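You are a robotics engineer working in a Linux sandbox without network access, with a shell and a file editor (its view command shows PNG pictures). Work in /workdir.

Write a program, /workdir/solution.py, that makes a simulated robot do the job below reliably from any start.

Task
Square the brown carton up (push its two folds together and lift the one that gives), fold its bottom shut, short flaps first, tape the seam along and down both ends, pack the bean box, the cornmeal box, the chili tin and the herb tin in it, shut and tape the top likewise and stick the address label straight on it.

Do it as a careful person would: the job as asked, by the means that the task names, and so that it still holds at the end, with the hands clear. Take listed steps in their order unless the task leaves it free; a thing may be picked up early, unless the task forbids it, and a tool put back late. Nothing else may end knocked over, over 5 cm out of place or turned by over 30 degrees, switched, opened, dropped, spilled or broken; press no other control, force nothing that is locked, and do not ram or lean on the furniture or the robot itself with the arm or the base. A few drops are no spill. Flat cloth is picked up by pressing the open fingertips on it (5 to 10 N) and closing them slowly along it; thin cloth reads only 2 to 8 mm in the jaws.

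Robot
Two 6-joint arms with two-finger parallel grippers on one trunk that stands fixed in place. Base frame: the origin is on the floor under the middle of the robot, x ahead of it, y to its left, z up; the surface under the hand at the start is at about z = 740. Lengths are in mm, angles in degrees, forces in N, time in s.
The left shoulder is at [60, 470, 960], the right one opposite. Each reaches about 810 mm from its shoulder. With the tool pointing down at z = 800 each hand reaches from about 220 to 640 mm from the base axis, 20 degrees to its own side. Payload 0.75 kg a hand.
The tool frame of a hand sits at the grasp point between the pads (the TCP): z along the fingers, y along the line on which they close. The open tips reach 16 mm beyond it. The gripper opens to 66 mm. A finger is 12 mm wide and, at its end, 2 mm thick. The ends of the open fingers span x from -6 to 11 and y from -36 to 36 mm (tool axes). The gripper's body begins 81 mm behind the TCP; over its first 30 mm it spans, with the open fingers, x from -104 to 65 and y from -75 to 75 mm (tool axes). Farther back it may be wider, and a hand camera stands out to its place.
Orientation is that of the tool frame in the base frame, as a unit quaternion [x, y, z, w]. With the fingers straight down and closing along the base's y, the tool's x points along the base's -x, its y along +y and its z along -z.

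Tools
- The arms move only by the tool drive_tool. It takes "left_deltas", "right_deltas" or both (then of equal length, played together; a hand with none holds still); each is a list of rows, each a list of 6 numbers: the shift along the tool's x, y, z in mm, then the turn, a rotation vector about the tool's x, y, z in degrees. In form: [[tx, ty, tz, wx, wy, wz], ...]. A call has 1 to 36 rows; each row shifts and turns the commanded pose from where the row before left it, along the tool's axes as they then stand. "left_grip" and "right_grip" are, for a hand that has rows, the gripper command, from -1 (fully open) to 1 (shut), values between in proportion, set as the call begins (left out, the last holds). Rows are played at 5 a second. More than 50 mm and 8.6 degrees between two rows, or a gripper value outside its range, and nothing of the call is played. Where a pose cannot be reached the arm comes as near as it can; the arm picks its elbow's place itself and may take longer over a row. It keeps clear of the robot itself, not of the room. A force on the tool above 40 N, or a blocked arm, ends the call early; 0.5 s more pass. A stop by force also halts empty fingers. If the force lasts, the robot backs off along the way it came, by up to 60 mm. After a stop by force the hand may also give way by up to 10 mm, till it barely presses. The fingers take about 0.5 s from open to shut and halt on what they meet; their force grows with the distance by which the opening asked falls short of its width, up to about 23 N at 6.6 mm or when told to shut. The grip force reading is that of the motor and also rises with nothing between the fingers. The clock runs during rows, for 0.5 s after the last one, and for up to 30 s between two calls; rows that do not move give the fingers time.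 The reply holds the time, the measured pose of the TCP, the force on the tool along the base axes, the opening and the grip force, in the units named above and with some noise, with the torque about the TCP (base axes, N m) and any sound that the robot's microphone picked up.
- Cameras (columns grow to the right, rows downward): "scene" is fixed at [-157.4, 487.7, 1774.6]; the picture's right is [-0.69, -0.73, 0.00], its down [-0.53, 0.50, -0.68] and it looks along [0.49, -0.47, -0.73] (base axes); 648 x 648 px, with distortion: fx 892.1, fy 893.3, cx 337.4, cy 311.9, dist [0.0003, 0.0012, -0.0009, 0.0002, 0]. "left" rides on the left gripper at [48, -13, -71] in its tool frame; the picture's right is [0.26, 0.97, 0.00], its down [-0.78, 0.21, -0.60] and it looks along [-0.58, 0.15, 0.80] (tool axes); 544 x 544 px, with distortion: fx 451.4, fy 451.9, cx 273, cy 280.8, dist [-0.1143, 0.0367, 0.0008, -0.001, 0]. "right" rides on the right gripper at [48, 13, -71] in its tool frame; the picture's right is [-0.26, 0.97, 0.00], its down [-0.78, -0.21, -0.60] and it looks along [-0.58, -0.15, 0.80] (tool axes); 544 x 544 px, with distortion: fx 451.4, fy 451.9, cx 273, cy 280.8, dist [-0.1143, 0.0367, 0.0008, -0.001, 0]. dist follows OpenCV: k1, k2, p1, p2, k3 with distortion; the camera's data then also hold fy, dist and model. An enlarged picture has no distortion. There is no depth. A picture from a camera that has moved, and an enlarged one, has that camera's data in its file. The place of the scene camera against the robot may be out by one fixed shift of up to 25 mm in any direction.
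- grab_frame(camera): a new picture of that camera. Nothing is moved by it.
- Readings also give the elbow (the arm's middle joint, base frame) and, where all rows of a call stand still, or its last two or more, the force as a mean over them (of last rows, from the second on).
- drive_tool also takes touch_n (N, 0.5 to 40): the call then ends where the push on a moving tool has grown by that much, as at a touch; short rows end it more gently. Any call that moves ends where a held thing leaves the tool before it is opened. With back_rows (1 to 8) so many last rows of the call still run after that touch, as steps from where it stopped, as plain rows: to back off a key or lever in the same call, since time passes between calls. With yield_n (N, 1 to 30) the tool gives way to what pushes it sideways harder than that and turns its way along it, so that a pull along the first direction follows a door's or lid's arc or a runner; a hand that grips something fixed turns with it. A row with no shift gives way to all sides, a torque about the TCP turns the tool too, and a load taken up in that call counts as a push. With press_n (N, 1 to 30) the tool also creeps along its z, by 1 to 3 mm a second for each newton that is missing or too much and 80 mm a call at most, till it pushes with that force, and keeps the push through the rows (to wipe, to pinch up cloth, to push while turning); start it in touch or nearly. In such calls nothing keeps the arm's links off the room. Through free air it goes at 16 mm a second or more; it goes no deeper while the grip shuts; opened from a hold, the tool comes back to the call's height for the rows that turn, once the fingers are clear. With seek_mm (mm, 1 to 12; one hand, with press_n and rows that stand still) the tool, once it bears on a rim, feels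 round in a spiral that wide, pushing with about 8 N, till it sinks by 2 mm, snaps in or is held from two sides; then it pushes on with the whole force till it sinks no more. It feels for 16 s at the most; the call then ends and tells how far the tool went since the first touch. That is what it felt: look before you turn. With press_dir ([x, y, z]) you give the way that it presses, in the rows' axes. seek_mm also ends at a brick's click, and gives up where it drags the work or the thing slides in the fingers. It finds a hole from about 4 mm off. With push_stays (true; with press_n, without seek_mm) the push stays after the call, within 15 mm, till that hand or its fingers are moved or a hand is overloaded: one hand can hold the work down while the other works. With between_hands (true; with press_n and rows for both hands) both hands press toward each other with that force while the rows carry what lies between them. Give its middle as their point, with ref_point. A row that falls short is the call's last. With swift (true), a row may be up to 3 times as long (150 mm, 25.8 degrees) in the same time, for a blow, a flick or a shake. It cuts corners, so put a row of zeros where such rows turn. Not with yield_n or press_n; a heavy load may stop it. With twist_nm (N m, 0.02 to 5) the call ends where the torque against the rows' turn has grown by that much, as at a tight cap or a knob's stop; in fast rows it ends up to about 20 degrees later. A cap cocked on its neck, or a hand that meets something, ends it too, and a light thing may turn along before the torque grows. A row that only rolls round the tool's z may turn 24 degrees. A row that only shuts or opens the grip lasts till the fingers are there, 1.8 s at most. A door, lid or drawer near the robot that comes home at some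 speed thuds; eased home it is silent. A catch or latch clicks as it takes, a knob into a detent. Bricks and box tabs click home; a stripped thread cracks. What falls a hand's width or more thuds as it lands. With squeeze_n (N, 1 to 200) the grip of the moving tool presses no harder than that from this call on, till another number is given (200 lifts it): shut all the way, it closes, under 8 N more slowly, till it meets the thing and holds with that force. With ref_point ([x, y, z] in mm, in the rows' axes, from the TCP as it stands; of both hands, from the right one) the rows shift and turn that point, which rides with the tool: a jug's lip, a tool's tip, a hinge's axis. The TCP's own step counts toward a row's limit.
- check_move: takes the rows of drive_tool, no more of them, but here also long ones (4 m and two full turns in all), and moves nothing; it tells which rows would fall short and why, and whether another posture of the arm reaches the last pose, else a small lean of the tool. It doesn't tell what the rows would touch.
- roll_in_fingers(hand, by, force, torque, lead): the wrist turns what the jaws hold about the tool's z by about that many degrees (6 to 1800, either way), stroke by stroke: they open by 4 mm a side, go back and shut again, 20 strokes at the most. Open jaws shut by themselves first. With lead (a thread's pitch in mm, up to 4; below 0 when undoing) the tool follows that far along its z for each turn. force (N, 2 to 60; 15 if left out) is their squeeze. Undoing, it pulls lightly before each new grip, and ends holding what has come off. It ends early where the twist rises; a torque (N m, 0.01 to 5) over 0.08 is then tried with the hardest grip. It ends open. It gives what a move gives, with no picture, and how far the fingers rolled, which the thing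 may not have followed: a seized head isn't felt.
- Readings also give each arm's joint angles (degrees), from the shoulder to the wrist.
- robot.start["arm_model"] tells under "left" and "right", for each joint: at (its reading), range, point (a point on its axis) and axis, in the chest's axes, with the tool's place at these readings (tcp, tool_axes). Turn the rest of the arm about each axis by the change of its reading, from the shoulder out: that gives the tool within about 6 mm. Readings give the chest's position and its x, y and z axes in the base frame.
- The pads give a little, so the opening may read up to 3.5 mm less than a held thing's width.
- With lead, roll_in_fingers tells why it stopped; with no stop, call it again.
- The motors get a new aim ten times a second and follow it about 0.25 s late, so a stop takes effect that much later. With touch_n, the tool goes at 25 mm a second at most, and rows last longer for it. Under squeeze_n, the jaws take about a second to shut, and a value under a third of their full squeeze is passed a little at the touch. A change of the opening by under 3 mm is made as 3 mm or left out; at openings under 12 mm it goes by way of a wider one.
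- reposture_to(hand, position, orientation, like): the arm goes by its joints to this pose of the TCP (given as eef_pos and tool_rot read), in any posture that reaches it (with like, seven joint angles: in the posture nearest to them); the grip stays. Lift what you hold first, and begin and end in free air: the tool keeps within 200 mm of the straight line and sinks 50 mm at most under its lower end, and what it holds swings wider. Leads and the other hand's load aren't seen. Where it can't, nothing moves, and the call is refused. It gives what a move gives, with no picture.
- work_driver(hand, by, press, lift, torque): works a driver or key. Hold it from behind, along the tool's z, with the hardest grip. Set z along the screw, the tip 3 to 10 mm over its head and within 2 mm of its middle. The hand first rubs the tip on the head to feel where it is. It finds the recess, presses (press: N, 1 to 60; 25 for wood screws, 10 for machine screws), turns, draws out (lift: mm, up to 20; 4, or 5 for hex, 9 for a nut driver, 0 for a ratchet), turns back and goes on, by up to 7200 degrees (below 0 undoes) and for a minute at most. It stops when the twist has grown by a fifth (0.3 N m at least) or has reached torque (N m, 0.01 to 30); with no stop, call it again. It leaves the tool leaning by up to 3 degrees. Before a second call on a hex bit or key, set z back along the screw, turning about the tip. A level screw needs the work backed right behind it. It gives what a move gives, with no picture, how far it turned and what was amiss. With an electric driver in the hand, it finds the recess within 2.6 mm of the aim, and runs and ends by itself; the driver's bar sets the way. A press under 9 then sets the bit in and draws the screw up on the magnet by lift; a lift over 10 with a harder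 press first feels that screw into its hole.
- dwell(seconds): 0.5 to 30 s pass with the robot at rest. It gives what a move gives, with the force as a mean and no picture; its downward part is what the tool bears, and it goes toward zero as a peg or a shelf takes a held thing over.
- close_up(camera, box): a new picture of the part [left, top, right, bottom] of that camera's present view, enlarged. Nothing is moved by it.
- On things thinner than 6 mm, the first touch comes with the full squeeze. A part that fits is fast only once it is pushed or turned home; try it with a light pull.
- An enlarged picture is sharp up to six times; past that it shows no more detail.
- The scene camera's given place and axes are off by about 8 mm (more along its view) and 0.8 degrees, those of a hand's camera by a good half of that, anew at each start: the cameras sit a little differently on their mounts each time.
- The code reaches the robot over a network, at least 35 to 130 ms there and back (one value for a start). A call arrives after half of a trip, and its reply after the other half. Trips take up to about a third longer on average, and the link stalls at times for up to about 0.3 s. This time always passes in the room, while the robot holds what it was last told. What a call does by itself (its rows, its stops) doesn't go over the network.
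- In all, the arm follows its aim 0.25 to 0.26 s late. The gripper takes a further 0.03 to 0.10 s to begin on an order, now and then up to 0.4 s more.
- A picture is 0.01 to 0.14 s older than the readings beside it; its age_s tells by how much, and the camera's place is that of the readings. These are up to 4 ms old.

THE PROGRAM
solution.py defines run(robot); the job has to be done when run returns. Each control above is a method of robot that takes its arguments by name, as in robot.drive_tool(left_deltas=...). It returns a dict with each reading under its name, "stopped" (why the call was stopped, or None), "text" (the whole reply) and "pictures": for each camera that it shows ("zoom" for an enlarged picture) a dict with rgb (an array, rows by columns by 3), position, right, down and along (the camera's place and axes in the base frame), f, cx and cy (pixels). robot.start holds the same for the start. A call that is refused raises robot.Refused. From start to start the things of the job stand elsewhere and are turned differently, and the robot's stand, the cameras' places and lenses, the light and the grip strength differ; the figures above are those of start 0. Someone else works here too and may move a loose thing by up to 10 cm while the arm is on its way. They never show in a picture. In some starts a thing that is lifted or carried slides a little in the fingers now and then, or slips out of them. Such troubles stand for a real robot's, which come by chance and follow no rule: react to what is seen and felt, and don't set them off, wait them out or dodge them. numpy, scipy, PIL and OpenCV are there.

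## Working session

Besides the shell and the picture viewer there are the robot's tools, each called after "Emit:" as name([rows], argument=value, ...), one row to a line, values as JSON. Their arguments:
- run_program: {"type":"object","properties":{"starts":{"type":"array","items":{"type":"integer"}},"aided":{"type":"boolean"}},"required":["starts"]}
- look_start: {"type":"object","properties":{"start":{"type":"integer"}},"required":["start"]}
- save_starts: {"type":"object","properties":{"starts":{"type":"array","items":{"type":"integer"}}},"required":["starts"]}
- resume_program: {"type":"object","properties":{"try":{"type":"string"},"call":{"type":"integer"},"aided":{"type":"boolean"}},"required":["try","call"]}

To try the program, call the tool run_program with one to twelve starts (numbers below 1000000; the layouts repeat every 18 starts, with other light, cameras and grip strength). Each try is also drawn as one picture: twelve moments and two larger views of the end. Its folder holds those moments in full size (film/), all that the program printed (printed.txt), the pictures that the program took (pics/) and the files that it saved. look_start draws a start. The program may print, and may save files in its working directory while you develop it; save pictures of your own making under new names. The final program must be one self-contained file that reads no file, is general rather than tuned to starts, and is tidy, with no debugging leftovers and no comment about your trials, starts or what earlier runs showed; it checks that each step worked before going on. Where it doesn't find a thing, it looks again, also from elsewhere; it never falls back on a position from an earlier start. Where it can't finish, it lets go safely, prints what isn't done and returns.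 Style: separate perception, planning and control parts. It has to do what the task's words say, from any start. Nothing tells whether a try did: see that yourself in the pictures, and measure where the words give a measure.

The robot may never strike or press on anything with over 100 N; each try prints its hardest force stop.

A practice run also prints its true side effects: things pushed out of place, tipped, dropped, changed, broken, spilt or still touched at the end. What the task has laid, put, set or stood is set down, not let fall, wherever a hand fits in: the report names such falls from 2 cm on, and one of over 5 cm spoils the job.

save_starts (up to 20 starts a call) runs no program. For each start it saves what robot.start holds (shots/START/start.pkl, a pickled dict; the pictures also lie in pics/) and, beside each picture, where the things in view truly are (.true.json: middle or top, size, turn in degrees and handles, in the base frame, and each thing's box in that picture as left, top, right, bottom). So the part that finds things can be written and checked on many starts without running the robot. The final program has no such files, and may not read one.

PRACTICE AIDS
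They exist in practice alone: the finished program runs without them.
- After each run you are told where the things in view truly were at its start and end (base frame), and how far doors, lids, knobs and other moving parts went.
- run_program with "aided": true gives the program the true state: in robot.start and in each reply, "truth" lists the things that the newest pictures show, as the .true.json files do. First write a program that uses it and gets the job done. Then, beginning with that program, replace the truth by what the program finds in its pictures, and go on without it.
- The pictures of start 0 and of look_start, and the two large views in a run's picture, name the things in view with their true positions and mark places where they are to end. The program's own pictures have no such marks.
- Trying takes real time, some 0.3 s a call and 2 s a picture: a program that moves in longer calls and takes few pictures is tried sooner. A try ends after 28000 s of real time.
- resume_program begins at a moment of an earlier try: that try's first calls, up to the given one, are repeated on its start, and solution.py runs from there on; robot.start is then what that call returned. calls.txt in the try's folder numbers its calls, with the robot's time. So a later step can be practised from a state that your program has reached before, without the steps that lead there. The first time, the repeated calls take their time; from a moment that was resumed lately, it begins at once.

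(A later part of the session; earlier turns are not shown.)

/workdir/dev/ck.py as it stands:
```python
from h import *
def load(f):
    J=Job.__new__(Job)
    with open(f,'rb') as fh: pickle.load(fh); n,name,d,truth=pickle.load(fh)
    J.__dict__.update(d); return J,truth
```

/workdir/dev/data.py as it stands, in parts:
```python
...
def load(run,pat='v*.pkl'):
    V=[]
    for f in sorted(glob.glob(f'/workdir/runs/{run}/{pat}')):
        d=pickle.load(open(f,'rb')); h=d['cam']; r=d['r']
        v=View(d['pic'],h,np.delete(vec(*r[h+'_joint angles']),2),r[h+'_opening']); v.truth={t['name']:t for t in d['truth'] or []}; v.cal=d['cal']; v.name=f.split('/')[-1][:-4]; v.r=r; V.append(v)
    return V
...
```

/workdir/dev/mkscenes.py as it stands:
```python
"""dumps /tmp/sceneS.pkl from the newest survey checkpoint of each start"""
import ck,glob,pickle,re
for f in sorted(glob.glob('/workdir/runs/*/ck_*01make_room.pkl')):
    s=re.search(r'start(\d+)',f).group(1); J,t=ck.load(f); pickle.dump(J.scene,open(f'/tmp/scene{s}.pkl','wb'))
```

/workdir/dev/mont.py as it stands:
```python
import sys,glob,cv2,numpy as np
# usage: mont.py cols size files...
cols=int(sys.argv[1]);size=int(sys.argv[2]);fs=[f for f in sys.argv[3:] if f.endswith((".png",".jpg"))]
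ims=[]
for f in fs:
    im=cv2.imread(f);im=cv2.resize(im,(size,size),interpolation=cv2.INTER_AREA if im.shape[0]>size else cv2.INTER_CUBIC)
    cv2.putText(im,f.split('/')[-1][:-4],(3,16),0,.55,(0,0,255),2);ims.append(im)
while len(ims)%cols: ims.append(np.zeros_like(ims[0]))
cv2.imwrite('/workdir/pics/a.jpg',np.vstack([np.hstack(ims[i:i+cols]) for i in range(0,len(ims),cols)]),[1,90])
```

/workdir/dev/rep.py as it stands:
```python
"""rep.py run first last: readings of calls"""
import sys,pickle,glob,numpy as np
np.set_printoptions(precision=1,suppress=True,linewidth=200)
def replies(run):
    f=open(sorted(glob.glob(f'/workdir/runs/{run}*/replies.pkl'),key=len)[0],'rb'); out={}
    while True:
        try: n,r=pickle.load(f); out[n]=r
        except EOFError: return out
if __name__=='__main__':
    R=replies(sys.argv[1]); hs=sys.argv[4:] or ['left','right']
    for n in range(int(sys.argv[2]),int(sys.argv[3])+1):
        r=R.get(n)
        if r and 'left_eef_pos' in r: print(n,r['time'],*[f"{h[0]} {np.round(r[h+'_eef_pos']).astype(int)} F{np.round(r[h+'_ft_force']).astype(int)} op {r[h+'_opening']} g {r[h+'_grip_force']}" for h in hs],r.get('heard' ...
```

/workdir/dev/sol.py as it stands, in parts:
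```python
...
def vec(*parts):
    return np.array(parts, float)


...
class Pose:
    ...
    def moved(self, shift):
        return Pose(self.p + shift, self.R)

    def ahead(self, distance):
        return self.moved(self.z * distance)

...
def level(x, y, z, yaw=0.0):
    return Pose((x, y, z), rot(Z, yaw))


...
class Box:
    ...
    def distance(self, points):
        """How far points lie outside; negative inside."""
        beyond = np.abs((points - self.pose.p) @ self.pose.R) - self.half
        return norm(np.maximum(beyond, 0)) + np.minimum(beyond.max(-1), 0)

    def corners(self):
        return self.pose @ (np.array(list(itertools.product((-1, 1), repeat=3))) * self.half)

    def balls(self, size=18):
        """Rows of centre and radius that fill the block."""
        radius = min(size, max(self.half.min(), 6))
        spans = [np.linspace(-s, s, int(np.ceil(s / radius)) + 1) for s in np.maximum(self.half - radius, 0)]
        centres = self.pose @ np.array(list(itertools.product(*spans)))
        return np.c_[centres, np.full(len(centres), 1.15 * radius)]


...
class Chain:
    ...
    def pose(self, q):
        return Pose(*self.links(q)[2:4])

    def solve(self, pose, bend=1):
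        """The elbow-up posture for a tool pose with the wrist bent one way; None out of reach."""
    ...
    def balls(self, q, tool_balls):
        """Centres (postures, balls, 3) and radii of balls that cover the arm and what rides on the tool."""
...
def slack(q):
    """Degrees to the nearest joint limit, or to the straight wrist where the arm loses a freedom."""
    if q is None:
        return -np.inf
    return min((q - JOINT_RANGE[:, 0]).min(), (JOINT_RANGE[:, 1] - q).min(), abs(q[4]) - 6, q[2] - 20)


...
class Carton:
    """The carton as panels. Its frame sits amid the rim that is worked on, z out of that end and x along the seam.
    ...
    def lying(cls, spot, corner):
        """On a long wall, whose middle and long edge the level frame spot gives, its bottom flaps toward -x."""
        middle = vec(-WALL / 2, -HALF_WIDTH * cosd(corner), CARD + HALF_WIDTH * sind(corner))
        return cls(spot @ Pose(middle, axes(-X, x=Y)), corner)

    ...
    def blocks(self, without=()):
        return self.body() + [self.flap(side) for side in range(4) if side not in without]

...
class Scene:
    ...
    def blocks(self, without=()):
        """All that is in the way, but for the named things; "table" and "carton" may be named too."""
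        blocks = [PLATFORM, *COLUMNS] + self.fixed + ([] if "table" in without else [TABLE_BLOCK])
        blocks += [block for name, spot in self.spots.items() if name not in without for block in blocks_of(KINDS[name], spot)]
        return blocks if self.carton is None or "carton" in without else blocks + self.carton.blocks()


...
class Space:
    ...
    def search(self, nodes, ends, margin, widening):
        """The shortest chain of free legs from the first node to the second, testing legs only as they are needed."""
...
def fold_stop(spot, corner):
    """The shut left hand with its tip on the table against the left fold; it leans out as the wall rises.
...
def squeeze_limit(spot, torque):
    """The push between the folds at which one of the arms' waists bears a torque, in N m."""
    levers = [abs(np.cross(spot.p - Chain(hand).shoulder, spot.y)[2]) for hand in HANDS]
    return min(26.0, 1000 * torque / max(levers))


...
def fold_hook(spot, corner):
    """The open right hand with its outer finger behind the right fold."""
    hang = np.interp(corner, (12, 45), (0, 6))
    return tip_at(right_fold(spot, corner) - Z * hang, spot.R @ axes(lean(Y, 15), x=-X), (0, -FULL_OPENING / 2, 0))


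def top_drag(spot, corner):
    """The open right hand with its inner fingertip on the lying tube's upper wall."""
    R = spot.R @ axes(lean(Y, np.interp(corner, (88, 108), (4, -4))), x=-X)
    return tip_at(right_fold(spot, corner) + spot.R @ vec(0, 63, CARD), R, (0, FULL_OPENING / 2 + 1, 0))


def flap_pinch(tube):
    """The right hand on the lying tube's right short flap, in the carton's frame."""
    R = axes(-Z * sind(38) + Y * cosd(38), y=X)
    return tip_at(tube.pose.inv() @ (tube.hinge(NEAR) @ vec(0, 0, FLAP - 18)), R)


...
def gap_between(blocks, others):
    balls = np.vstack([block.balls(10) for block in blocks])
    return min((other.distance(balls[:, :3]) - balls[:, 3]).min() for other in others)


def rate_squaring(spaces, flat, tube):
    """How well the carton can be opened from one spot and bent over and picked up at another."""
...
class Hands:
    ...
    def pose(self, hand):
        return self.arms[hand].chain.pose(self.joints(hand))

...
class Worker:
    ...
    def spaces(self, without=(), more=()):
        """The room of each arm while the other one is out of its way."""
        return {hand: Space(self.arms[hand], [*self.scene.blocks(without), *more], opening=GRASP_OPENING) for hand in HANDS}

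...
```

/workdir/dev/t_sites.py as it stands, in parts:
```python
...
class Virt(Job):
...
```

```bash
cd /workdir && sed -n 1820,1823p dev/sol.py; grep -vE "^   (fit|find)|^  (at|roll|contr)" runs/108_start50/log.txt | cut -c1-200 | sed -n 1,30p; ./py dev/rep.py 108_start50 168 210; ./py dev/mkscenes.py; ./py dev/t_sites.py 48 50
```

```text
        hands, tube = self.hands, spot.moved(spot.y * ((self.sites.tube.p - spot.p) @ spot.y))
        stages = [(spot.blend(tube, share), corner + (90 - corner) * share) for share in np.linspace(0.1, 1, 10)]
        hands.move({"left": [pressing(fold_stop(*stage).moved(Z * 3), -4 * spot.y) for stage in stages],
                    "right": [pressing(fold_hook(*stage), 4 * spot.y) for stage in stages]}, step=12)
   carton [372.0, -258.0, 742.0] -90.0 0 in [327.0, -258.0, 818.0] kb=0 kt=0 kw=178 fb=0 ft=0 lb=0 lt=0 lw=2 rb=-0 rt=-0 rw=2
   est [ 372.4 -256.   740. ] -90.7
== CK 66 before 01make_room t=145.4
  RETRY 119 the herb tin is not in the hand ['make_room:1735', '<genexpr>:1735', 'bring:1644', 'shift:1635', 'pick:1606', 'check_hold:1616']
   carton [372.0, -258.0, 742.0] -90.0 0 in [327.0, -258.0, 818.0] kb=0 kt=0 kw=178 fb=0 ft=0 lb=0 lt=0 lw=2 rb=-0 rt=-0 rw=2
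   est [ 372.4 -256.   740. ] -90.7
== CK 133 before 02square t=254.3
  STOP 179 stopped in row 5 (left hand): the force on the tool passed its limit at 52 N (the readings are from after the stop); the commanded pose is now the measured one
  RETRY 179 stopped in row 5 (left hand): the force on the tool passed its limit at 52 N (the readings are from after the stop); the commanded pose is now the measured one ['square:1842', 'bend_over:1
   carton [393.0, -141.0, 750.0] -97.0 3 in [349.0, -140.0, 827.0] kb=0 kt=0 kw=128 fb=0 ft=0 lb=0 lt=0 lw=52 rb=0 rt=0 rw=52
   est [ 393.  -128.4  740. ] -98.9
  STOP 194 stopped in row 4 (left hand): the force on the tool passed its limit at 45 N (the readings are from after the stop); the commanded pose is now the measured one
  RETRY 194 stopped in row 4 (left hand): the force on the tool passed its limit at 45 N (the readings are from after the stop); the commanded pose is now the measured one ['square:1842', 'bend_over:1
   carton [398.0, -144.0, 749.0] -96.0 3 in [354.0, -144.0, 827.0] kb=0 kt=0 kw=129 fb=0 ft=-0 lb=0 lt=0 lw=51 rb=0 rt=0 rw=51
   est [ 336.4 -197.5  762.6] yaw 82.4 corner 14.7 [0. 0. 0. 0.]
  RETRY 209 the fold did not give ['square:1841', 'lift_fold:1816']
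   carton [406.0, -137.0, 742.0] -96.0 0 in [361.0, -132.0, 818.0] kb=0 kt=-0 kw=173 fb=0 ft=0 lb=0 lt=0 lw=7 rb=0 rt=1 rw=7
   est [ 347.1 -196.1  765. ] yaw 81.8 corner 16.7 [0. 0. 0. 0.]
   carton [392.0, -237.0, 742.0] -96.0 0 in [348.0, -232.0, 818.0] kb=0 kt=-0 kw=88 fb=0 ft=0 lb=0 lt=0 lw=92 rb=0 rt=1 rw=92
   est [ 344.7 -229.   818.5] yaw 84.5 corner 91.2 [0. 0. 0. 0.]
== CK 233 before 03stand t=433.5
   carton [383.0, -80.0, 866.0] -179.0 90 in [384.0, -156.0, 911.0] kb=-0 kt=0 kw=93 fb=0 ft=1 lb=0 lt=0 lw=87 rb=0 rt=1 rw=87
   est [ 382.  -158.5  916.5] yaw 0.7 corner 87.2 [ 0.7 -1.7  0.7  1.7]
== CK 247 before 04fold_shorts t=461.4
   carton [384.0, -79.0, 866.0] -179.0 90 in [386.0, -155.0, 911.0] kb=-0 kt=0 kw=93 fb=-1 ft=0 lb=82 lt=0 lw=87 rb=83 rt=1 rw=87
   est [ 383.4 -156.3  916.5] yaw 1.4 corner 87.9 [80.6 -1.9 86.3  1.3]
== CK 267 before 05fold_longs t=524.2
   carton [386.0, -81.0, 866.0] -178.0 90 in [388.0, -158.0, 911.0] kb=90 kt=1 kw=92 fb=90 ft=1 lb=90 lt=0 lw=88 rb=90 rt=1 rw=88
   est [ 385.3 -156.9  916.5] yaw 1.6 corner 88.0 [90.  87.8 90.  87.3]
== CK 293 before 06tape t=597.0
168 315.2 l [ 372  525 1020] F[1 0 1] op 62.2 g 0.1 r [398 -46 820] F[ 0 -1 -2] op 0.0 g 17.4  
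169 316.2 l [ 372  525 1020] F[ 1  1 -2] op 62.2 g 0.0 r [406 -52 818] F[-2 -3  0] op 0.0 g 17.6  
170 318.6 l [ 372  525 1020] F[0 0 0] op 62.2 g 0.1 r [ 336 -232 1065] F[4 3 2] op 65.9 g 0.0  
172 321.8 l [ 372  525 1021] F[ 0  0 -1] op 62.2 g 0.1 r [ 356 -381  818] F[ 3  1 -1] op 65.9 g 0.1  
173 326.2 l [417  10 809] F[-4  5  1] op 0.0 g 13.6 r [ 356 -381  818] F[ 3  1 -2] op 65.9 g 0.0  
174 327.6 l [412  -9 768] F[-4  5  1] op 0.0 g 13.4 r [ 355 -368  777] F[-1  0  3] op 65.9 g 0.0  
175 329.0 l [412  -9 757] F[-6  6  5] op 0.0 g 13.8 r [ 357 -366  771] F[0 0 1] op 65.9 g 0.1  
176 330.0 l [412  -9 757] F[-7  7  6] op 0.0 g 13.7 r [ 356 -367  771] F[2 1 0] op 65.9 g 0.1  
177 336.0 l [405 -18 765] F[-2  6 12] op 0.0 g 13.7 r [ 370 -326  868] F[ -1 -12   5] op 65.9 g 0.9  
179 337.6 l [407 -24 770] F[-4  2  5] op 0.0 g 13.9 r [ 370 -322  879] F[ 1 -1  1] op 65.9 g 0.6  stopped in row 5 (left hand): the force on the tool passed its limit at 52 N (th
181 340.3 l [409 -24 888] F[-1  0 -3] op 0.0 g 14.0 r [ 370 -323  878] F[ 0 -1  1] op 65.9 g 0.1  
182 341.2 l [409 -24 888] F[-1  1 -2] op 0.0 g 14.0 r [ 369 -322  878] F[-1  0  0] op 65.9 g 0.1  
183 343.2 l [409 -24 889] F[ 0 -1 -2] op 0.0 g 12.8 r [ 238 -248 1069] F[ 0 -1 -1] op 65.9 g 0.0  
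185 344.1 l [406 -24 884] F[-4  4  1] op 0.0 g 14.3 r [ 237 -247 1070] F[ 0  0 -3] op 65.9 g 0.0  
186 346.4 l [ 236   65 1058] F[ 2 -5  1] op 65.9 g 0.0 r [ 237 -247 1070] F[ 0  1 -1] op 65.9 g 0.0  
188 348.9 l [ 236   66 1057] F[ 2 -4  0] op 65.9 g 0.0 r [ 364 -380  852] F[0 0 2] op 65.9 g 0.0  
189 351.4 l [419   7 806] F[-4  5  1] op 18.9 g 0.1 r [ 364 -380  851] F[0 2 1] op 65.9 g 0.0  
190 352.8 l [413 -11 766] F[-4  5  2] op 0.0 g 7.3 r [ 364 -367  810] F[2 0 2] op 65.9 g 0.1  
191 354.2 l [413 -10 757] F[-3  5  2] op 0.0 g 6.4 r [ 365 -367  803] F[0 0 2] op 65.9 g 0.1  
192 358.8 l [407 -22 765] F[-3  5 13] op 0.0 g 6.7 r [ 377 -329  869] F[ -2 -10   5] op 65.9 g 0.7  
194 360.3 l [408 -26 769] F[-3  2  1] op 0.0 g 0.1 r [ 378 -326  879] F[0 0 2] op 65.9 g 0.6  stopped in row 4 (left hand): the force on the tool passed its limit at 45 N (th
196 363.0 l [411 -25 888] F[-2 -1 -2] op 0.0 g 0.1 r [ 378 -326  878] F[ 0 -1  1] op 65.9 g 0.1  
197 363.9 l [411 -26 888] F[ 0  0 -3] op 0.0 g 0.0 r [ 377 -326  878] F[-2  0  0] op 65.9 g 0.1  
198 365.9 l [412 -26 889] F[ 1  1 -2] op 0.0 g 0.1 r [ 238 -250 1069] F[ 0 -1 -2] op 65.9 g 0.0  
200 366.9 l [410 -25 884] F[-3  4  0] op 0.0 g 0.1 r [ 236 -249 1071] F[ 1  0 -2] op 65.9 g 0.0  
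201 369.3 l [ 238   59 1057] F[ 1 -4  1] op 65.9 g 0.1 r [ 236 -249 1071] F[-1  0 -2] op 65.9 g 0.1  
203 371.8 l [ 239   60 1057] F[ 3 -3  0] op 65.9 g 0.1 r [ 372 -379  857] F[1 1 1] op 65.9 g 0.0  
204 374.4 l [428   3 810] F[-7  6  4] op 18.5 g 1.0 r [ 372 -379  856] F[0 0 1] op 65.9 g 0.1  
205 375.8 l [413 -25 778] F[-16  12  13] op 0.0 g 9.8 r [ 374 -366  813] F[ 1 -1  1] op 65.9 g 0.1  
206 377.3 l [412 -26 766] F[-8  3 10] op 0.0 g 9.9 r [ 374 -365  808] F[0 0 2] op 65.9 g 0.1  
207 382.1 l [402 -40 765] F[ 1 -6  6] op 0.0 g 10.3 r [ 382 -313  866] F[ 0 -1 -2] op 65.9 g 0.1  
209 383.2 l [404  -8 804] F[ 4 -4 -2] op 0.0 g 10.3 r [ 380 -336  914] F[-1  0 -2] op 65.9 g 0.0  
    bean box left [290. 170.] 90 off 0 slant 12
    cornmeal box left [590. 150.] 0 off 24 slant 24
    chili tin left [540. 240.] 0 off 0 slant 0
48 [([400.0, -175.0], -8), ([397.0, -200.0], -8), ([390.0, -165.0], -8)] 12 8 18 3 3.4
    bean box left [530. 170.] 0 off 0 slant 0
    cornmeal box left [540. 260.] 0 off 0 slant 48
    chili tin left [510. 350.] 0 off 0 slant 0
    herb tin left [290. 110.] 0 off 0 slant 0
50 [([385.0, -120.0], -8), ([371.0, -219.0], -8), ([380.0, -155.0], -2)] 1 6 19 4 4.2
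```

```bash
cd /workdir && cat dev/ck.py; cat > dev/t_lay.py <<'EOF'
from data import *
import glob,re
best={}
for f in glob.glob('/tmp/scene*.pkl'):
    s=int(re.search(r'(\d+)',f).group(1)); best[s%18]=max(s,best.get(s%18,0))
for l,s in sorted(best.items()):
    sc=pickle.load(open(f'/tmp/scene{s}.pkl','rb')); p=sc.spots
    c=sc.fixed[0].corners()
    print(l,s,*[f"{n[:5]} {p[n].p[:2].round().astype(int)} {p[n].yaw:.0f}" for n in ('label','tape gun','flat carton')],'leaflet',c.min(0).round()[:2],c.max(0).round()[:2])
EOF
./py dev/t_lay.py
```

```text
from h import *
def load(f):
    J=Job.__new__(Job)
    with open(f,'rb') as fh: pickle.load(fh); n,name,d,truth=pickle.load(fh)
    J.__dict__.update(d); return J,truth
0 36 label [550 142] -0 tape  [ 582 -582] 5 flat  [ 419 -158] -0 leaflet [ 624. -455.] [954.  27.]
1 37 label [543 144] 3 tape  [ 665 -580] 9 flat  [ 375 -214] 13 leaflet [ 578. -436.] [910.  57.]
2 20 label [500 142] -0 tape  [ 534 -581] 6 flat  [ 368 -158] -1 leaflet [ 572. -451.] [903.  27.]
3 39 label [635 142] 1 tape  [ 598 -476] 10 flat  [ 366 -108] 24 leaflet [ 554. -459.] [955. 213.]
4 40 label [553 109] -4 tape  [ 594 -532] 23 flat  [ 354 -208] 0 leaflet [ 578. -512.] [919. -37.]
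5 5 label [550  42] -0 tape  [ 584 -682] 5 flat  [ 420 -257] 0 leaflet [ 625. -520.] [954. -73.]
6 24 label [557 134] -22 tape  [ 533 -585] 0 flat  [ 348 -165] -2 leaflet [ 464. -474.] [858.  41.]
7 43 label [555 142] 1 tape  [ 589 -560] 15 flat  [ 438 -179] -24 leaflet [ 628. -502.] [965. -21.]
8 8 label [577 208] 1 tape  [ 634 -554] -10 flat  [ 366 -146] 19 leaflet [ 642. -347.] [988. 155.]
9 45 label [571  37] -12 tape  [ 551 -634] -3 flat  [ 389 -232] -28 leaflet [ 533. -526.] [893. -80.]
10 46 label [499 142] -0 tape  [ 537 -582] 5 flat  [ 369 -156] -0 leaflet [ 575. -438.] [902.  28.]
11 11 label [503 192] 1 tape  [ 542 -533] 5 flat  [ 374 -108] 0 leaflet [ 578. -392.] [906.  73.]
12 48 label [409 122] 16 tape  [ 575 -577] -2 flat  [ 447 -227] -38 leaflet [ 589. -395.] [921.  85.]
13 13 label [502 241] -1 tape  [ 533 -482] 5 flat  [368 -58] -1 leaflet [ 571. -356.] [905.  66.]
14 50 label [503  44] -0 tape  [ 537 -679] 5 flat  [ 372 -256] -1 leaflet [ 576. -546.] [906. -70.]
15 33 label [569 143] 26 tape  [ 509 -536] -2 flat  [345 -71] 10 leaflet [ 530. -474.] [938.  66.]
16 34 label [552  91] -0 tape  [ 587 -634] 5 flat  [ 424 -209] -0 leaflet [ 627. -494.] [957. -23.]
17 53 label [546  86] -16 tape  [ 530 -623] 4 flat  [ 411 -170] -14 leaflet [ 572. -480.] [899. -10.]
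```

```bash
cd /workdir && ls runs/108_start50 | head -80 | tr '\n' ' '; cat dev/t_at.py; ./py dev/t_at.py 108_start50 300 440 label feeder 2>&1 | head -40
```

```text
calls.txt ck_0066_01make_room.pkl ck_0133_02square.pkl ck_0233_03stand.pkl ck_0247_04fold_shorts.pkl ck_0267_05fold_longs.pkl ck_0293_06tape.pkl ck_0501_07flip.pkl ck_0519_08spread.pkl ck_0529_09pack_all.pkl ck_0656_10fold_shorts.pkl ck_0676_11unspread.pkl ck_0686_12fold_longs.pkl ck_0711_13tape.pkl ck_0835_14label.pkl exp_used.txt film film.png log.txt pics printed.txt replies.pkl sol_used.txt solution.py v001_left.jpg v001_left.pkl v002_left.jpg v002_left.pkl v003_left.jpg v003_left.pkl v004_left.jpg v004_left.pkl v005_left.jpg v005_left.pkl v006_left.jpg v006_left.pkl v007_left.jpg v007_left.pkl v008_left.jpg v008_left.pkl v009_left.jpg v009_left.pkl v010_left.jpg v010_left.pkl v011_left.jpg v011_left.pkl v012_left.jpg v012_left.pkl v013_left.jpg v013_left.pkl v014_left.jpg v014_left.pkl v015_left.jpg v015_left.pkl v016_right.jpg v016_right.pkl v017_right.jpg v017_right.pkl v018_right.jpg v018_right.pkl v019_right.jpg v019_right.pkl v020_right.jpg v020_right.pkl v021_right.jpg v021_right.pkl v022_right.jpg v022_right.pkl v023_right.jpg v023_right.pkl v024_right.jpg v024_right.pkl v025_right.jpg v025_right.pkl v026_right.jpg v026_right.pkl v027_right.jpg v027_right.pkl v028_right.jpg v028_right.pkl """pictures near a robot time: t_at.py run t0 t1"""
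import glob,pickle,sys
for f in sorted(glob.glob(f'/workdir/runs/{sys.argv[1]}/v*.pkl')):
    d=pickle.load(open(f,'rb'))
    if float(sys.argv[2])<=d['r']['time']<=float(sys.argv[3]): print(f.split('/')[-1][:-4],d['r']['time'],[(x['name'][:8],x.get('centre'),x.get('yaw'),x.get('tilt')) for x in d['truth'] or [] if len(sys.argv)>4 and any(n in x['name'] for n in sys.argv[4:])])
v043_right 307.7 [('address ', [502.0, 43.0, 815.0], -90.0, 0)]
v044_right 318.6 [('address ', [502.0, 43.0, 815.0], -90.0, 0)]
v045_right 336.0 [('address ', [502.0, 43.0, 815.0], -90.0, 0), ('label fe', [528.0, 43.0, 777.0], -90.0, 0)]
v047_right 343.2 [('address ', [502.0, 42.0, 815.0], -90.0, 0), ('label fe', [528.0, 42.0, 777.0], -90.0, 0)]
v048_left 346.4 [('address ', [502.0, 42.0, 815.0], -90.0, 0)]
v049_right 358.8 [('address ', [502.0, 42.0, 815.0], -90.0, 0)]
v051_right 365.9 [('address ', [502.0, 42.0, 815.0], -90.0, 0), ('label fe', [528.0, 42.0, 777.0], -90.0, 0)]
v052_left 369.3 [('address ', [502.0, 42.0, 815.0], -90.0, 0)]
v053_right 382.1 [('address ', [502.0, 42.0, 815.0], -90.0, 0)]
v055_right 387.8 [('address ', [502.0, 42.0, 815.0], -90.0, 0), ('label fe', [528.0, 42.0, 777.0], -90.0, 0)]
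v056_left 390.0 [('address ', [502.0, 42.0, 815.0], -90.0, 0), ('label fe', [528.0, 42.0, 777.0], -90.0, 0)]
v057_right 403.5 [('address ', [505.0, 42.0, 819.0], -90.0, 9)]
v058_right 429.9 [('address ', [501.0, -5.0, 808.0], -142.0, 1), ('label fe', [528.0, 42.0, 777.0], -90.0, 0)]
v059_left 432.1 [('address ', [501.0, -5.0, 808.0], -142.0, 1)]
```

```bash
cd /workdir/runs/108_start50 && ls v04[5-9]*.jpg v05[0-9]*.jpg; /workdir/py /workdir/dev/mont.py 3 480 v045_right.jpg v046_s.jpg v050_s.jpg v054_s.jpg v057_right.jpg v058_right.jpg 2>/dev/null; ./py 2>/dev/null; cd /workdir; ./py dev/rep.py 108_start50 210 230
```

```text
v045_right.jpg
v046_s.jpg
v047_right.jpg
v048_left.jpg
v049_right.jpg
v050_s.jpg
v051_right.jpg
v052_left.jpg
v053_right.jpg
v054_s.jpg
v055_right.jpg
v056_left.jpg
v057_right.jpg
v058_right.jpg
v059_left.jpg
211 385.9 l [404  -9 906] F[ 0  1 -2] op 0.0 g 10.0 r [ 380 -336  914] F[ 1  1 -2] op 65.9 g 0.0  
212 387.8 l [405  -9 908] F[ 0  1 -2] op 0.0 g 10.2 r [ 251 -253 1071] F[ 0 -1 -2] op 65.9 g 0.0  
214 390.0 l [ 249   59 1057] F[ 3 -4  1] op 65.9 g 0.0 r [ 250 -253 1072] F[ 0  0 -2] op 65.9 g 0.0  
216 392.7 l [ 249   61 1056] F[ 2 -4  1] op 65.9 g 0.0 r [ 378 -388  831] F[0 0 1] op 65.9 g 0.1  
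217 395.1 l [422   4 806] F[-4  5  0] op 21.8 g 0.1 r [ 377 -388  829] F[0 0 1] op 65.9 g 0.1  
218 396.4 l [416 -18 767] F[-4  6  2] op 0.0 g 20.5 r [ 378 -376  788] F[1 1 2] op 65.9 g 0.0  
219 397.8 l [415 -18 757] F[-6  5  4] op 0.0 g 20.7 r [ 378 -375  782] F[0 0 2] op 65.9 g 0.0  
220 403.5 l [418 -20 757] F[4 3 5] op 0.0 g 20.6 r [ 389 -330  866] F[-2 -8  2] op 65.9 g 0.8  
222 406.6 l [ 413 -100  759] F[-5 12  1] op 0.0 g 20.4 r [ 392 -302  916] F[-3 -4  7] op 65.9 g 0.3  
223 408.2 l [ 412 -100  756] F[-4  8 -2] op 0.0 g 20.0 r [ 393 -302  910] F[-1 -3 22] op 65.9 g 0.1  
224 410.5 l [430  27 902] F[ 5 -4 -2] op 0.0 g 20.5 r [ 393 -303  910] F[ 0 -3 21] op 65.9 g 0.4  
225 415.1 l [428  28 901] F[ 4 -2 -1] op 0.0 g 20.8 r [ 402 -195  871] F[-4 -5 11] op 64.8 g 0.0  
226 423.6 l [428  28 902] F[ 2 -3 -1] op 0.0 g 19.9 r [ 403 -193  870] F[-4 -4  9] op 65.1 g 0.1  
227 427.6 l [428  28 902] F[ 2 -1 -1] op 0.0 g 20.2 r [ 394 -277  958] F[ 0  0 -2] op 65.9 g 0.1  
228 429.9 l [428  28 903] F[ 4 -1  0] op 0.0 g 20.5 r [ 241 -330 1076] F[2 2 1] op 65.9 g 0.0  
230 432.1 l [ 237  -27 1054] F[ 0  0 -3] op 65.5 g 0.1 r [ 240 -331 1076] F[2 1 1] op 65.9 g 0.0  
```

View /workdir/pics/a.jpg

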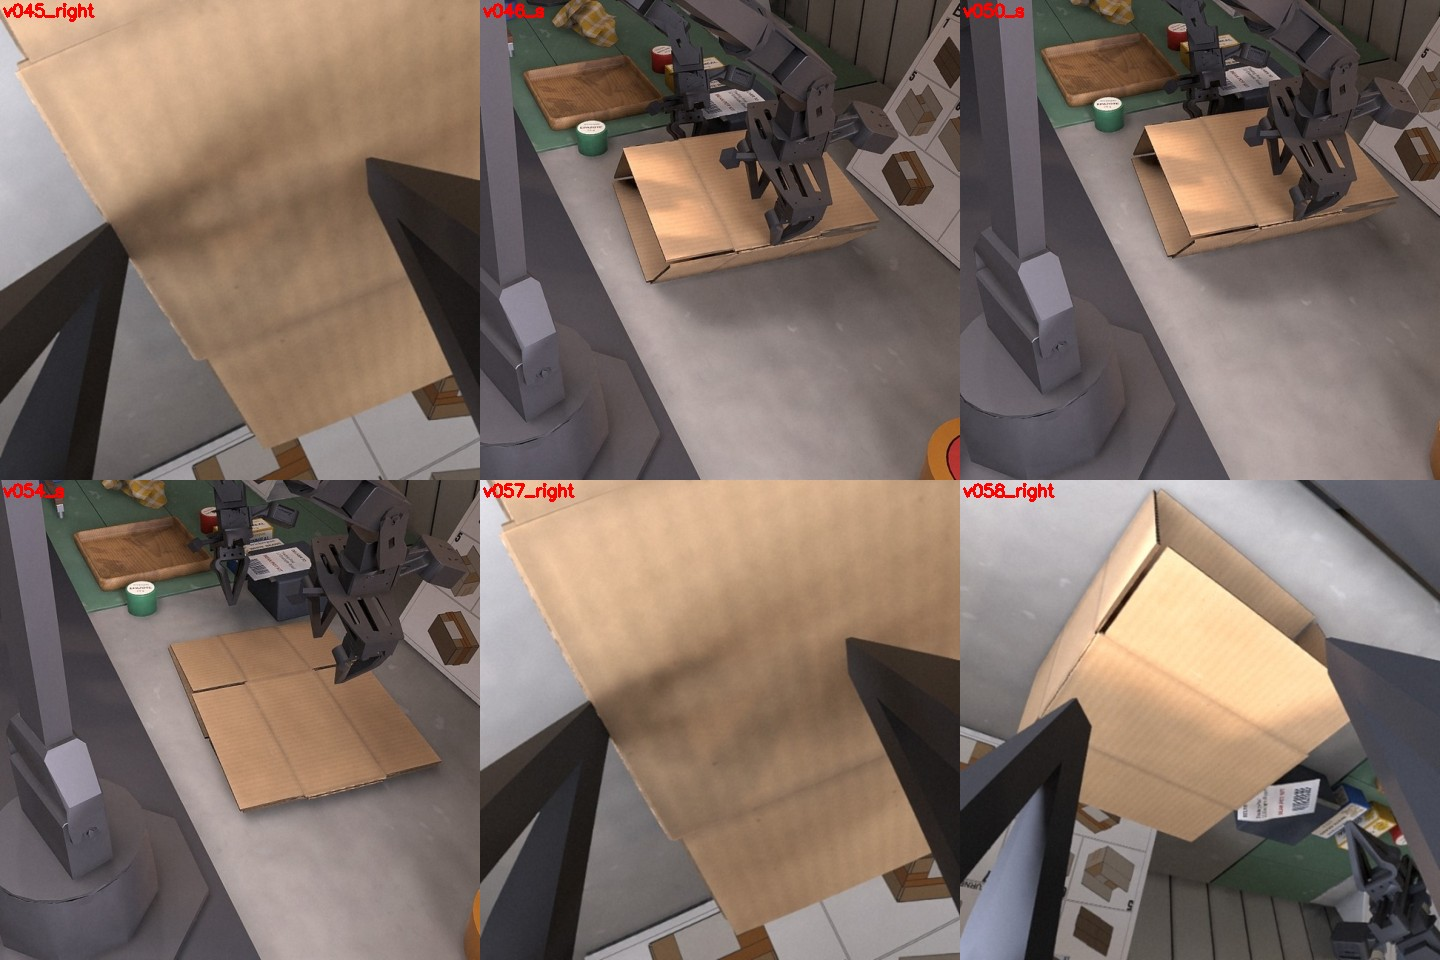

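```bash
cd /workdir && cat > dev/t_sq14.py <<'EOF'
from t_sites import *
def parts(sp,poses):
    qs=[sp.arm.chain.solve(p) for p in poses]
    if any(q is None for q in qs): return 'unreach'
    out=[]
    for q in qs:
        c,r=sp.arm.chain.balls(q,sp.tool); d=np.array([b.distance(c)[0]-r for b in sp.blocks]); d[:,:2]=1e9
        b,k=np.unravel_index(d.argmin(),d.shape); j=int(np.argmin(np.minimum(q-JOINT_RANGE[:,0],JOINT_RANGE[:,1]-q)))
        out.append(f"{d.min():.0f}(b{b}k{k})s{slack(q):.0f}j{j}e{q[2]:.0f}")
    return ' '.join(out)
if __name__=='__main__':
  J=Virt(pickle.load(open(f'/tmp/scene{sys.argv[1]}.pkl','rb'))); S=J.spaces([*GOODS,'flat carton','table'])
  for i,b in enumerate(S['left'].blocks): print(i,b.corners().min(0),b.corners().max(0))
  for x,y,yaw in [(385,-120,-8),(385,-150,-8),(385,-175,-8),(385,-200,-8),(385,-175,0),(385,-200,0),(370,-200,0),(372,-256,0),(370,-175,-8)]:
    flat=level(x,y,TABLE,yaw); tube=flat.moved(flat.y*(min(-200,y)-y)); lying=Carton.lying(tube,90)
    print(x,y,yaw,round(rate_squaring(S,flat,tube)),'gap',round(gap_between(Carton.lying(flat,2).blocks()+Carton.lying(tube,135).blocks(),S['left'].blocks)),'lim',round(squeeze_limit(flat,7.6)))
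    print('   L',parts(S['left'],[fold_stop(flat, 2).moved(flat.y * 12), fold_stop(flat, 45), fold_stop(tube, 88)]))
    print('   R',parts(S['right'],[fold_hook(flat, 2), fold_hook(flat, 45), fold_hook(tube, 88), top_drag(tube, 90), top_drag(tube, 135)]))
    print('   P',parts(S['right'],[(lying.pose @ flap_pinch(lying)).ahead(-back).moved(-Y * 7) for back in (0, 40)]))
EOF
./py dev/t_sq14.py 50
```

```text
0 [-500. -700.    0.] [185. 700. 830.]
1 [  5. 415. 830.] [ 115.  525. 1020.]
2 [   5. -525.  830.] [ 115. -415. 1020.]
3 [ 576.06 -546.31  590.04] [ 905.58  -69.57 1031.61]
4 [466.58 -17.31 740.  ] [590.42 105.55 815.5 ]
5 [445.74   6.3  811.5 ] [503.26  82.7  815.5 ]
6 [ 239.  -685.4  753. ] [ 370.57 -650.55  785.  ]
7 [ 362.11 -691.38  740.  ] [ 483.75 -571.55  798.  ]
8 [ 472.92 -696.66  740.  ] [ 549.85 -633.29  798.  ]
385 -120 -8 -4 gap 2 lim 19
   L 13(b5k40)s18j1e68 15(b5k39)s18j1e72 -4(b4k43)s10j1e62
   R 105(b0k41)s21j2e133 151(b2k5)s38j2e125 164(b2k5)s46j2e119 172(b2k4)s54j1e113 149(b4k15)s45j1e92
   P 17(b0k41)s25j2e153 33(b0k26)s26j2e152
385 -150 -8 -4 gap 1 lim 19
   L 12(b5k40)s13j1e58 15(b5k39)s14j1e64 -4(b4k43)s10j1e61
   R 105(b0k41)s22j2e134 150(b2k5)s39j2e127 166(b2k5)s46j2e119 173(b2k4)s54j1e112 147(b4k15)s45j1e92
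   P 17(b0k41)s25j2e153 35(b0k26)s26j2e152
385 -175 -8 -4 gap 2 lim 18
   L 12(b5k40)s8j1e48 15(b5k39)s10j1e55 -4(b4k43)s9j1e59
   R 90(b7k34)s23j2e134 149(b2k5)s40j2e128 167(b2k5)s47j2e118 174(b2k4)s54j1e111 146(b4k15)s44j1e91
   P 17(b0k41)s26j2e152 37(b0k26)s26j2e152
385 -200 -8 -4 gap 1 lim 18
   L 12(b5k40)s1j1e33 15(b5k40)s4j1e43 -4(b4k43)s9j1e58
   R 67(b7k34)s25j2e134 149(b2k5)s41j2e129 168(b2k5)s47j2e117 175(b2k4)s54j1e111 144(b4k15)s44j1e90
   P 17(b0k41)s26j2e152 39(b0k26)s26j2e152
385 -175 0 -6 gap -6 lim 23
   L 23(b4k43)s13j1e58 15(b4k43)s14j1e64 -4(b4k43)s14j1e69
   R 83(b7k34)s29j1e126 165(b2k5)s44j2e121 174(b2k4)s50j1e113 178(b2k4)s55j1e108 147(b4k15)s45j1e91
   P 17(b0k41)s21j2e157 42(b2k8)s20j2e158
385 -200 0 -6 gap -6 lim 23
   L 26(b4k43)s7j1e46 16(b4k43)s10j1e55 -4(b4k43)s14j1e69
   R 61(b7k34)s30j1e126 156(b7k34)s45j2e122 174(b2k4)s50j1e113 178(b2k4)s55j1e108 147(b4k15)s45j1e91
   P 17(b0k41)s21j2e157 42(b2k8)s20j2e158
370 -200 0 -6 gap -6 lim 25
   L 27(b4k43)s10j1e51 18(b4k43)s12j1e59 -3(b5k43)s15j1e72
   R 62(b7k34)s29j2e129 157(b7k34)s44j2e125 170(b2k5)s49j2e116 174(b2k4)s55j1e111 155(b4k17)s46j1e94
   P 17(b0k41)s20j2e158 41(b0k28)s19j2e159
372 -256 0 -1000 gap 32 lim 24
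   L unreach
   R 23(b7k34)s32j1e127 112(b7k14)s47j2e125 168(b2k5)s51j2e120 172(b2k5)s54j2e116 167(b0k41)s52j1e104
   P -9(b2k8)s11j2e167 -1(b2k8)s10j2e168
370 -175 -8 -4 gap 3 lim 19
   L 23(b4k43)s10j1e53 15(b4k43)s12j1e59 -4(b4k43)s11j1e64
   R 90(b0k41)s22j2e138 141(b2k6)s39j2e131 161(b2k5)s46j2e121 171(b2k4)s53j2e114 153(b4k17)s46j1e94
   P 15(b0k30)s25j2e153 29(b0k24)s26j2e152
```

```bash
cd /workdir && cat > dev/t_motor.py <<'EOF'
from h import *
import ck
from rep import replies
J,t=ck.load('runs/108_start50/ck_0133_02square.pkl'); R=replies('108_start50'); H=J.hands
for n in (175,176,177,179,191,192,194,205,206,207,218,219,220,222,223):
    H.reply=R[n]; T=H.pose('left')
    print(n,T.p,'z',(T.z*100).round(),'x',(T.x*100).round(),'motor',T@vec(-82,0,-117),'railend',T@vec(0,-75*np.sign(T.y[2]),-81),'M',R[n]['left_moment'],'F',R[n]['left_ft_force'])
EOF
./py dev/t_motor.py; cd runs/108_start50; /workdir/py -c "
import cv2
a=cv2.imread('v046_s.jpg'); print(a.shape)
b=cv2.imread('v054_s.jpg')
import numpy as np
f=lambda a:cv2.resize((255*(a[:a.shape[0]*45//100,a.shape[1]//5:a.shape[1]*75//100]/255.)**0.6).astype(np.uint8),None,fx=2,fy=2,interpolation=cv2.INTER_CUBIC)
cv2.imwrite('/workdir/pics/a.jpg',np.hstack([f(a),f(b)]))"
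```

```text
175 [412.   -7.3 754.1] z [ -6. -32. -94.] x [-99.  16.   0.] motor [499.6  17.1 864.3] railend [428.1  88.8 806.1] M [0.02, -0.41, 0.43] F [-5.7, 5.9, 5.4]
176 [411.9  -7.7 754.7] z [ -6. -32. -94.] x [-99.  16.   1.] motor [499.7  16.8 864.7] railend [428.1  88.4 806.5] M [0.02, -0.4, 0.45] F [-6.9, 7.0, 5.5]
177 [404.5 -17.9 761.7] z [ -8. -46. -89.] x [-98.  18.  -0.] motor [494.7  20.6 865.7] railend [423.1  84.3 798.9] M [1.73, -0.98, 0.67] F [-2.4, 6.1, 11.7]
179 [407.2 -23.2 767.9] z [-10. -49. -86.] x [-99.  13.   3.] motor [499.6  23.7 866.3] railend [422.2  81.2 800.4] M [0.49, -0.57, 0.83] F [-4.2, 1.7, 4.7]
191 [413.3  -9.6 755. ] z [ -5. -32. -94.] x [-99.  14.   0.] motor [500.   17.2 865.4] railend [426.7  86.9 807. ] M [-0.02, -0.06, 0.06] F [-3.3, 4.8, 2.4]
192 [407.3 -21.6 762.8] z [ -7. -46. -89.] x [-99.  15.  -1.] motor [496.1  19.5 866.9] railend [423.2  81.2 799.7] M [1.84, -0.94, 0.7] F [-3.1, 5.0, 12.6]
194 [408.4 -25.1 766.2] z [ -8. -49. -87.] x [-99.  12.   2.] motor [499.1  22.  866. ] railend [421.6  79.2 799.9] M [0.3, -0.16, 0.23] F [-2.7, 1.8, 1.2]
205 [412.9 -23.8 775.7] z [ -6. -34. -94.] x [-99.  16.   0.] motor [500.7   2.3 885.3] railend [429.2  73.1 826. ] M [0.21, -0.89, 0.61] F [-15.6, 11.9, 13.3]
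206 [412.6 -24.4 763.4] z [ -6. -34. -94.] x [-99.  16.   0.] motor [500.3   1.7 873.1] railend [428.7  72.5 813.8] M [0.36, -0.51, 0.79] F [-8.2, 3.2, 10.2]
207 [401.6 -39.6 762. ] z [ -9. -48. -87.] x [-98.  18.  -0.] motor [492.4   1.7 864.3] railend [420.7  63.6 796. ] M [0.25, -0.19, 0.27] F [0.6, -6.0, 6.5]
218 [416.7 -16.6 764.9] z [ -4. -33. -94.] x [-99.  11.   0.] motor [503.   13.2 874.8] railend [427.7  80.5 816.2] M [0.03, 0.07, 0.04] F [-4.1, 5.5, 1.5]
219 [415.6 -17.  754.3] z [ -5. -33. -94.] x [-99.  12.   1.] motor [502.3  11.3 864.3] railend [427.8  79.8 806.1] M [-0.19, -0.22, 0.29] F [-6.3, 4.8, 4.5]
220 [417.7 -19.8 754.4] z [ -6. -46. -89.] x [-99.  12.   1.] motor [506.2  23.8 857.8] railend [430.4  83.3 791.8] M [0.14, 0.1, -0.05] F [4.3, 3.3, 5.0]
222 [ 412.8 -100.   757.5] z [ -7. -66. -74.] x [-99.  12.  -1.] motor [502.9 -32.  845.1] railend [425.8   9.2 767.6] M [-0.42, -0.19, 0.03] F [-4.6, 12.2, 1.0]
223 [412.4 -99.  753.6] z [ -8. -66. -75.] x [-99.  12.  -0.] motor [502.8 -31.6 841.4] railend [425.4  10.1 764.5] M [-0.01, -0.11, 0.06] F [-3.8, 7.6, -2.2]
(648, 648, 3)
```

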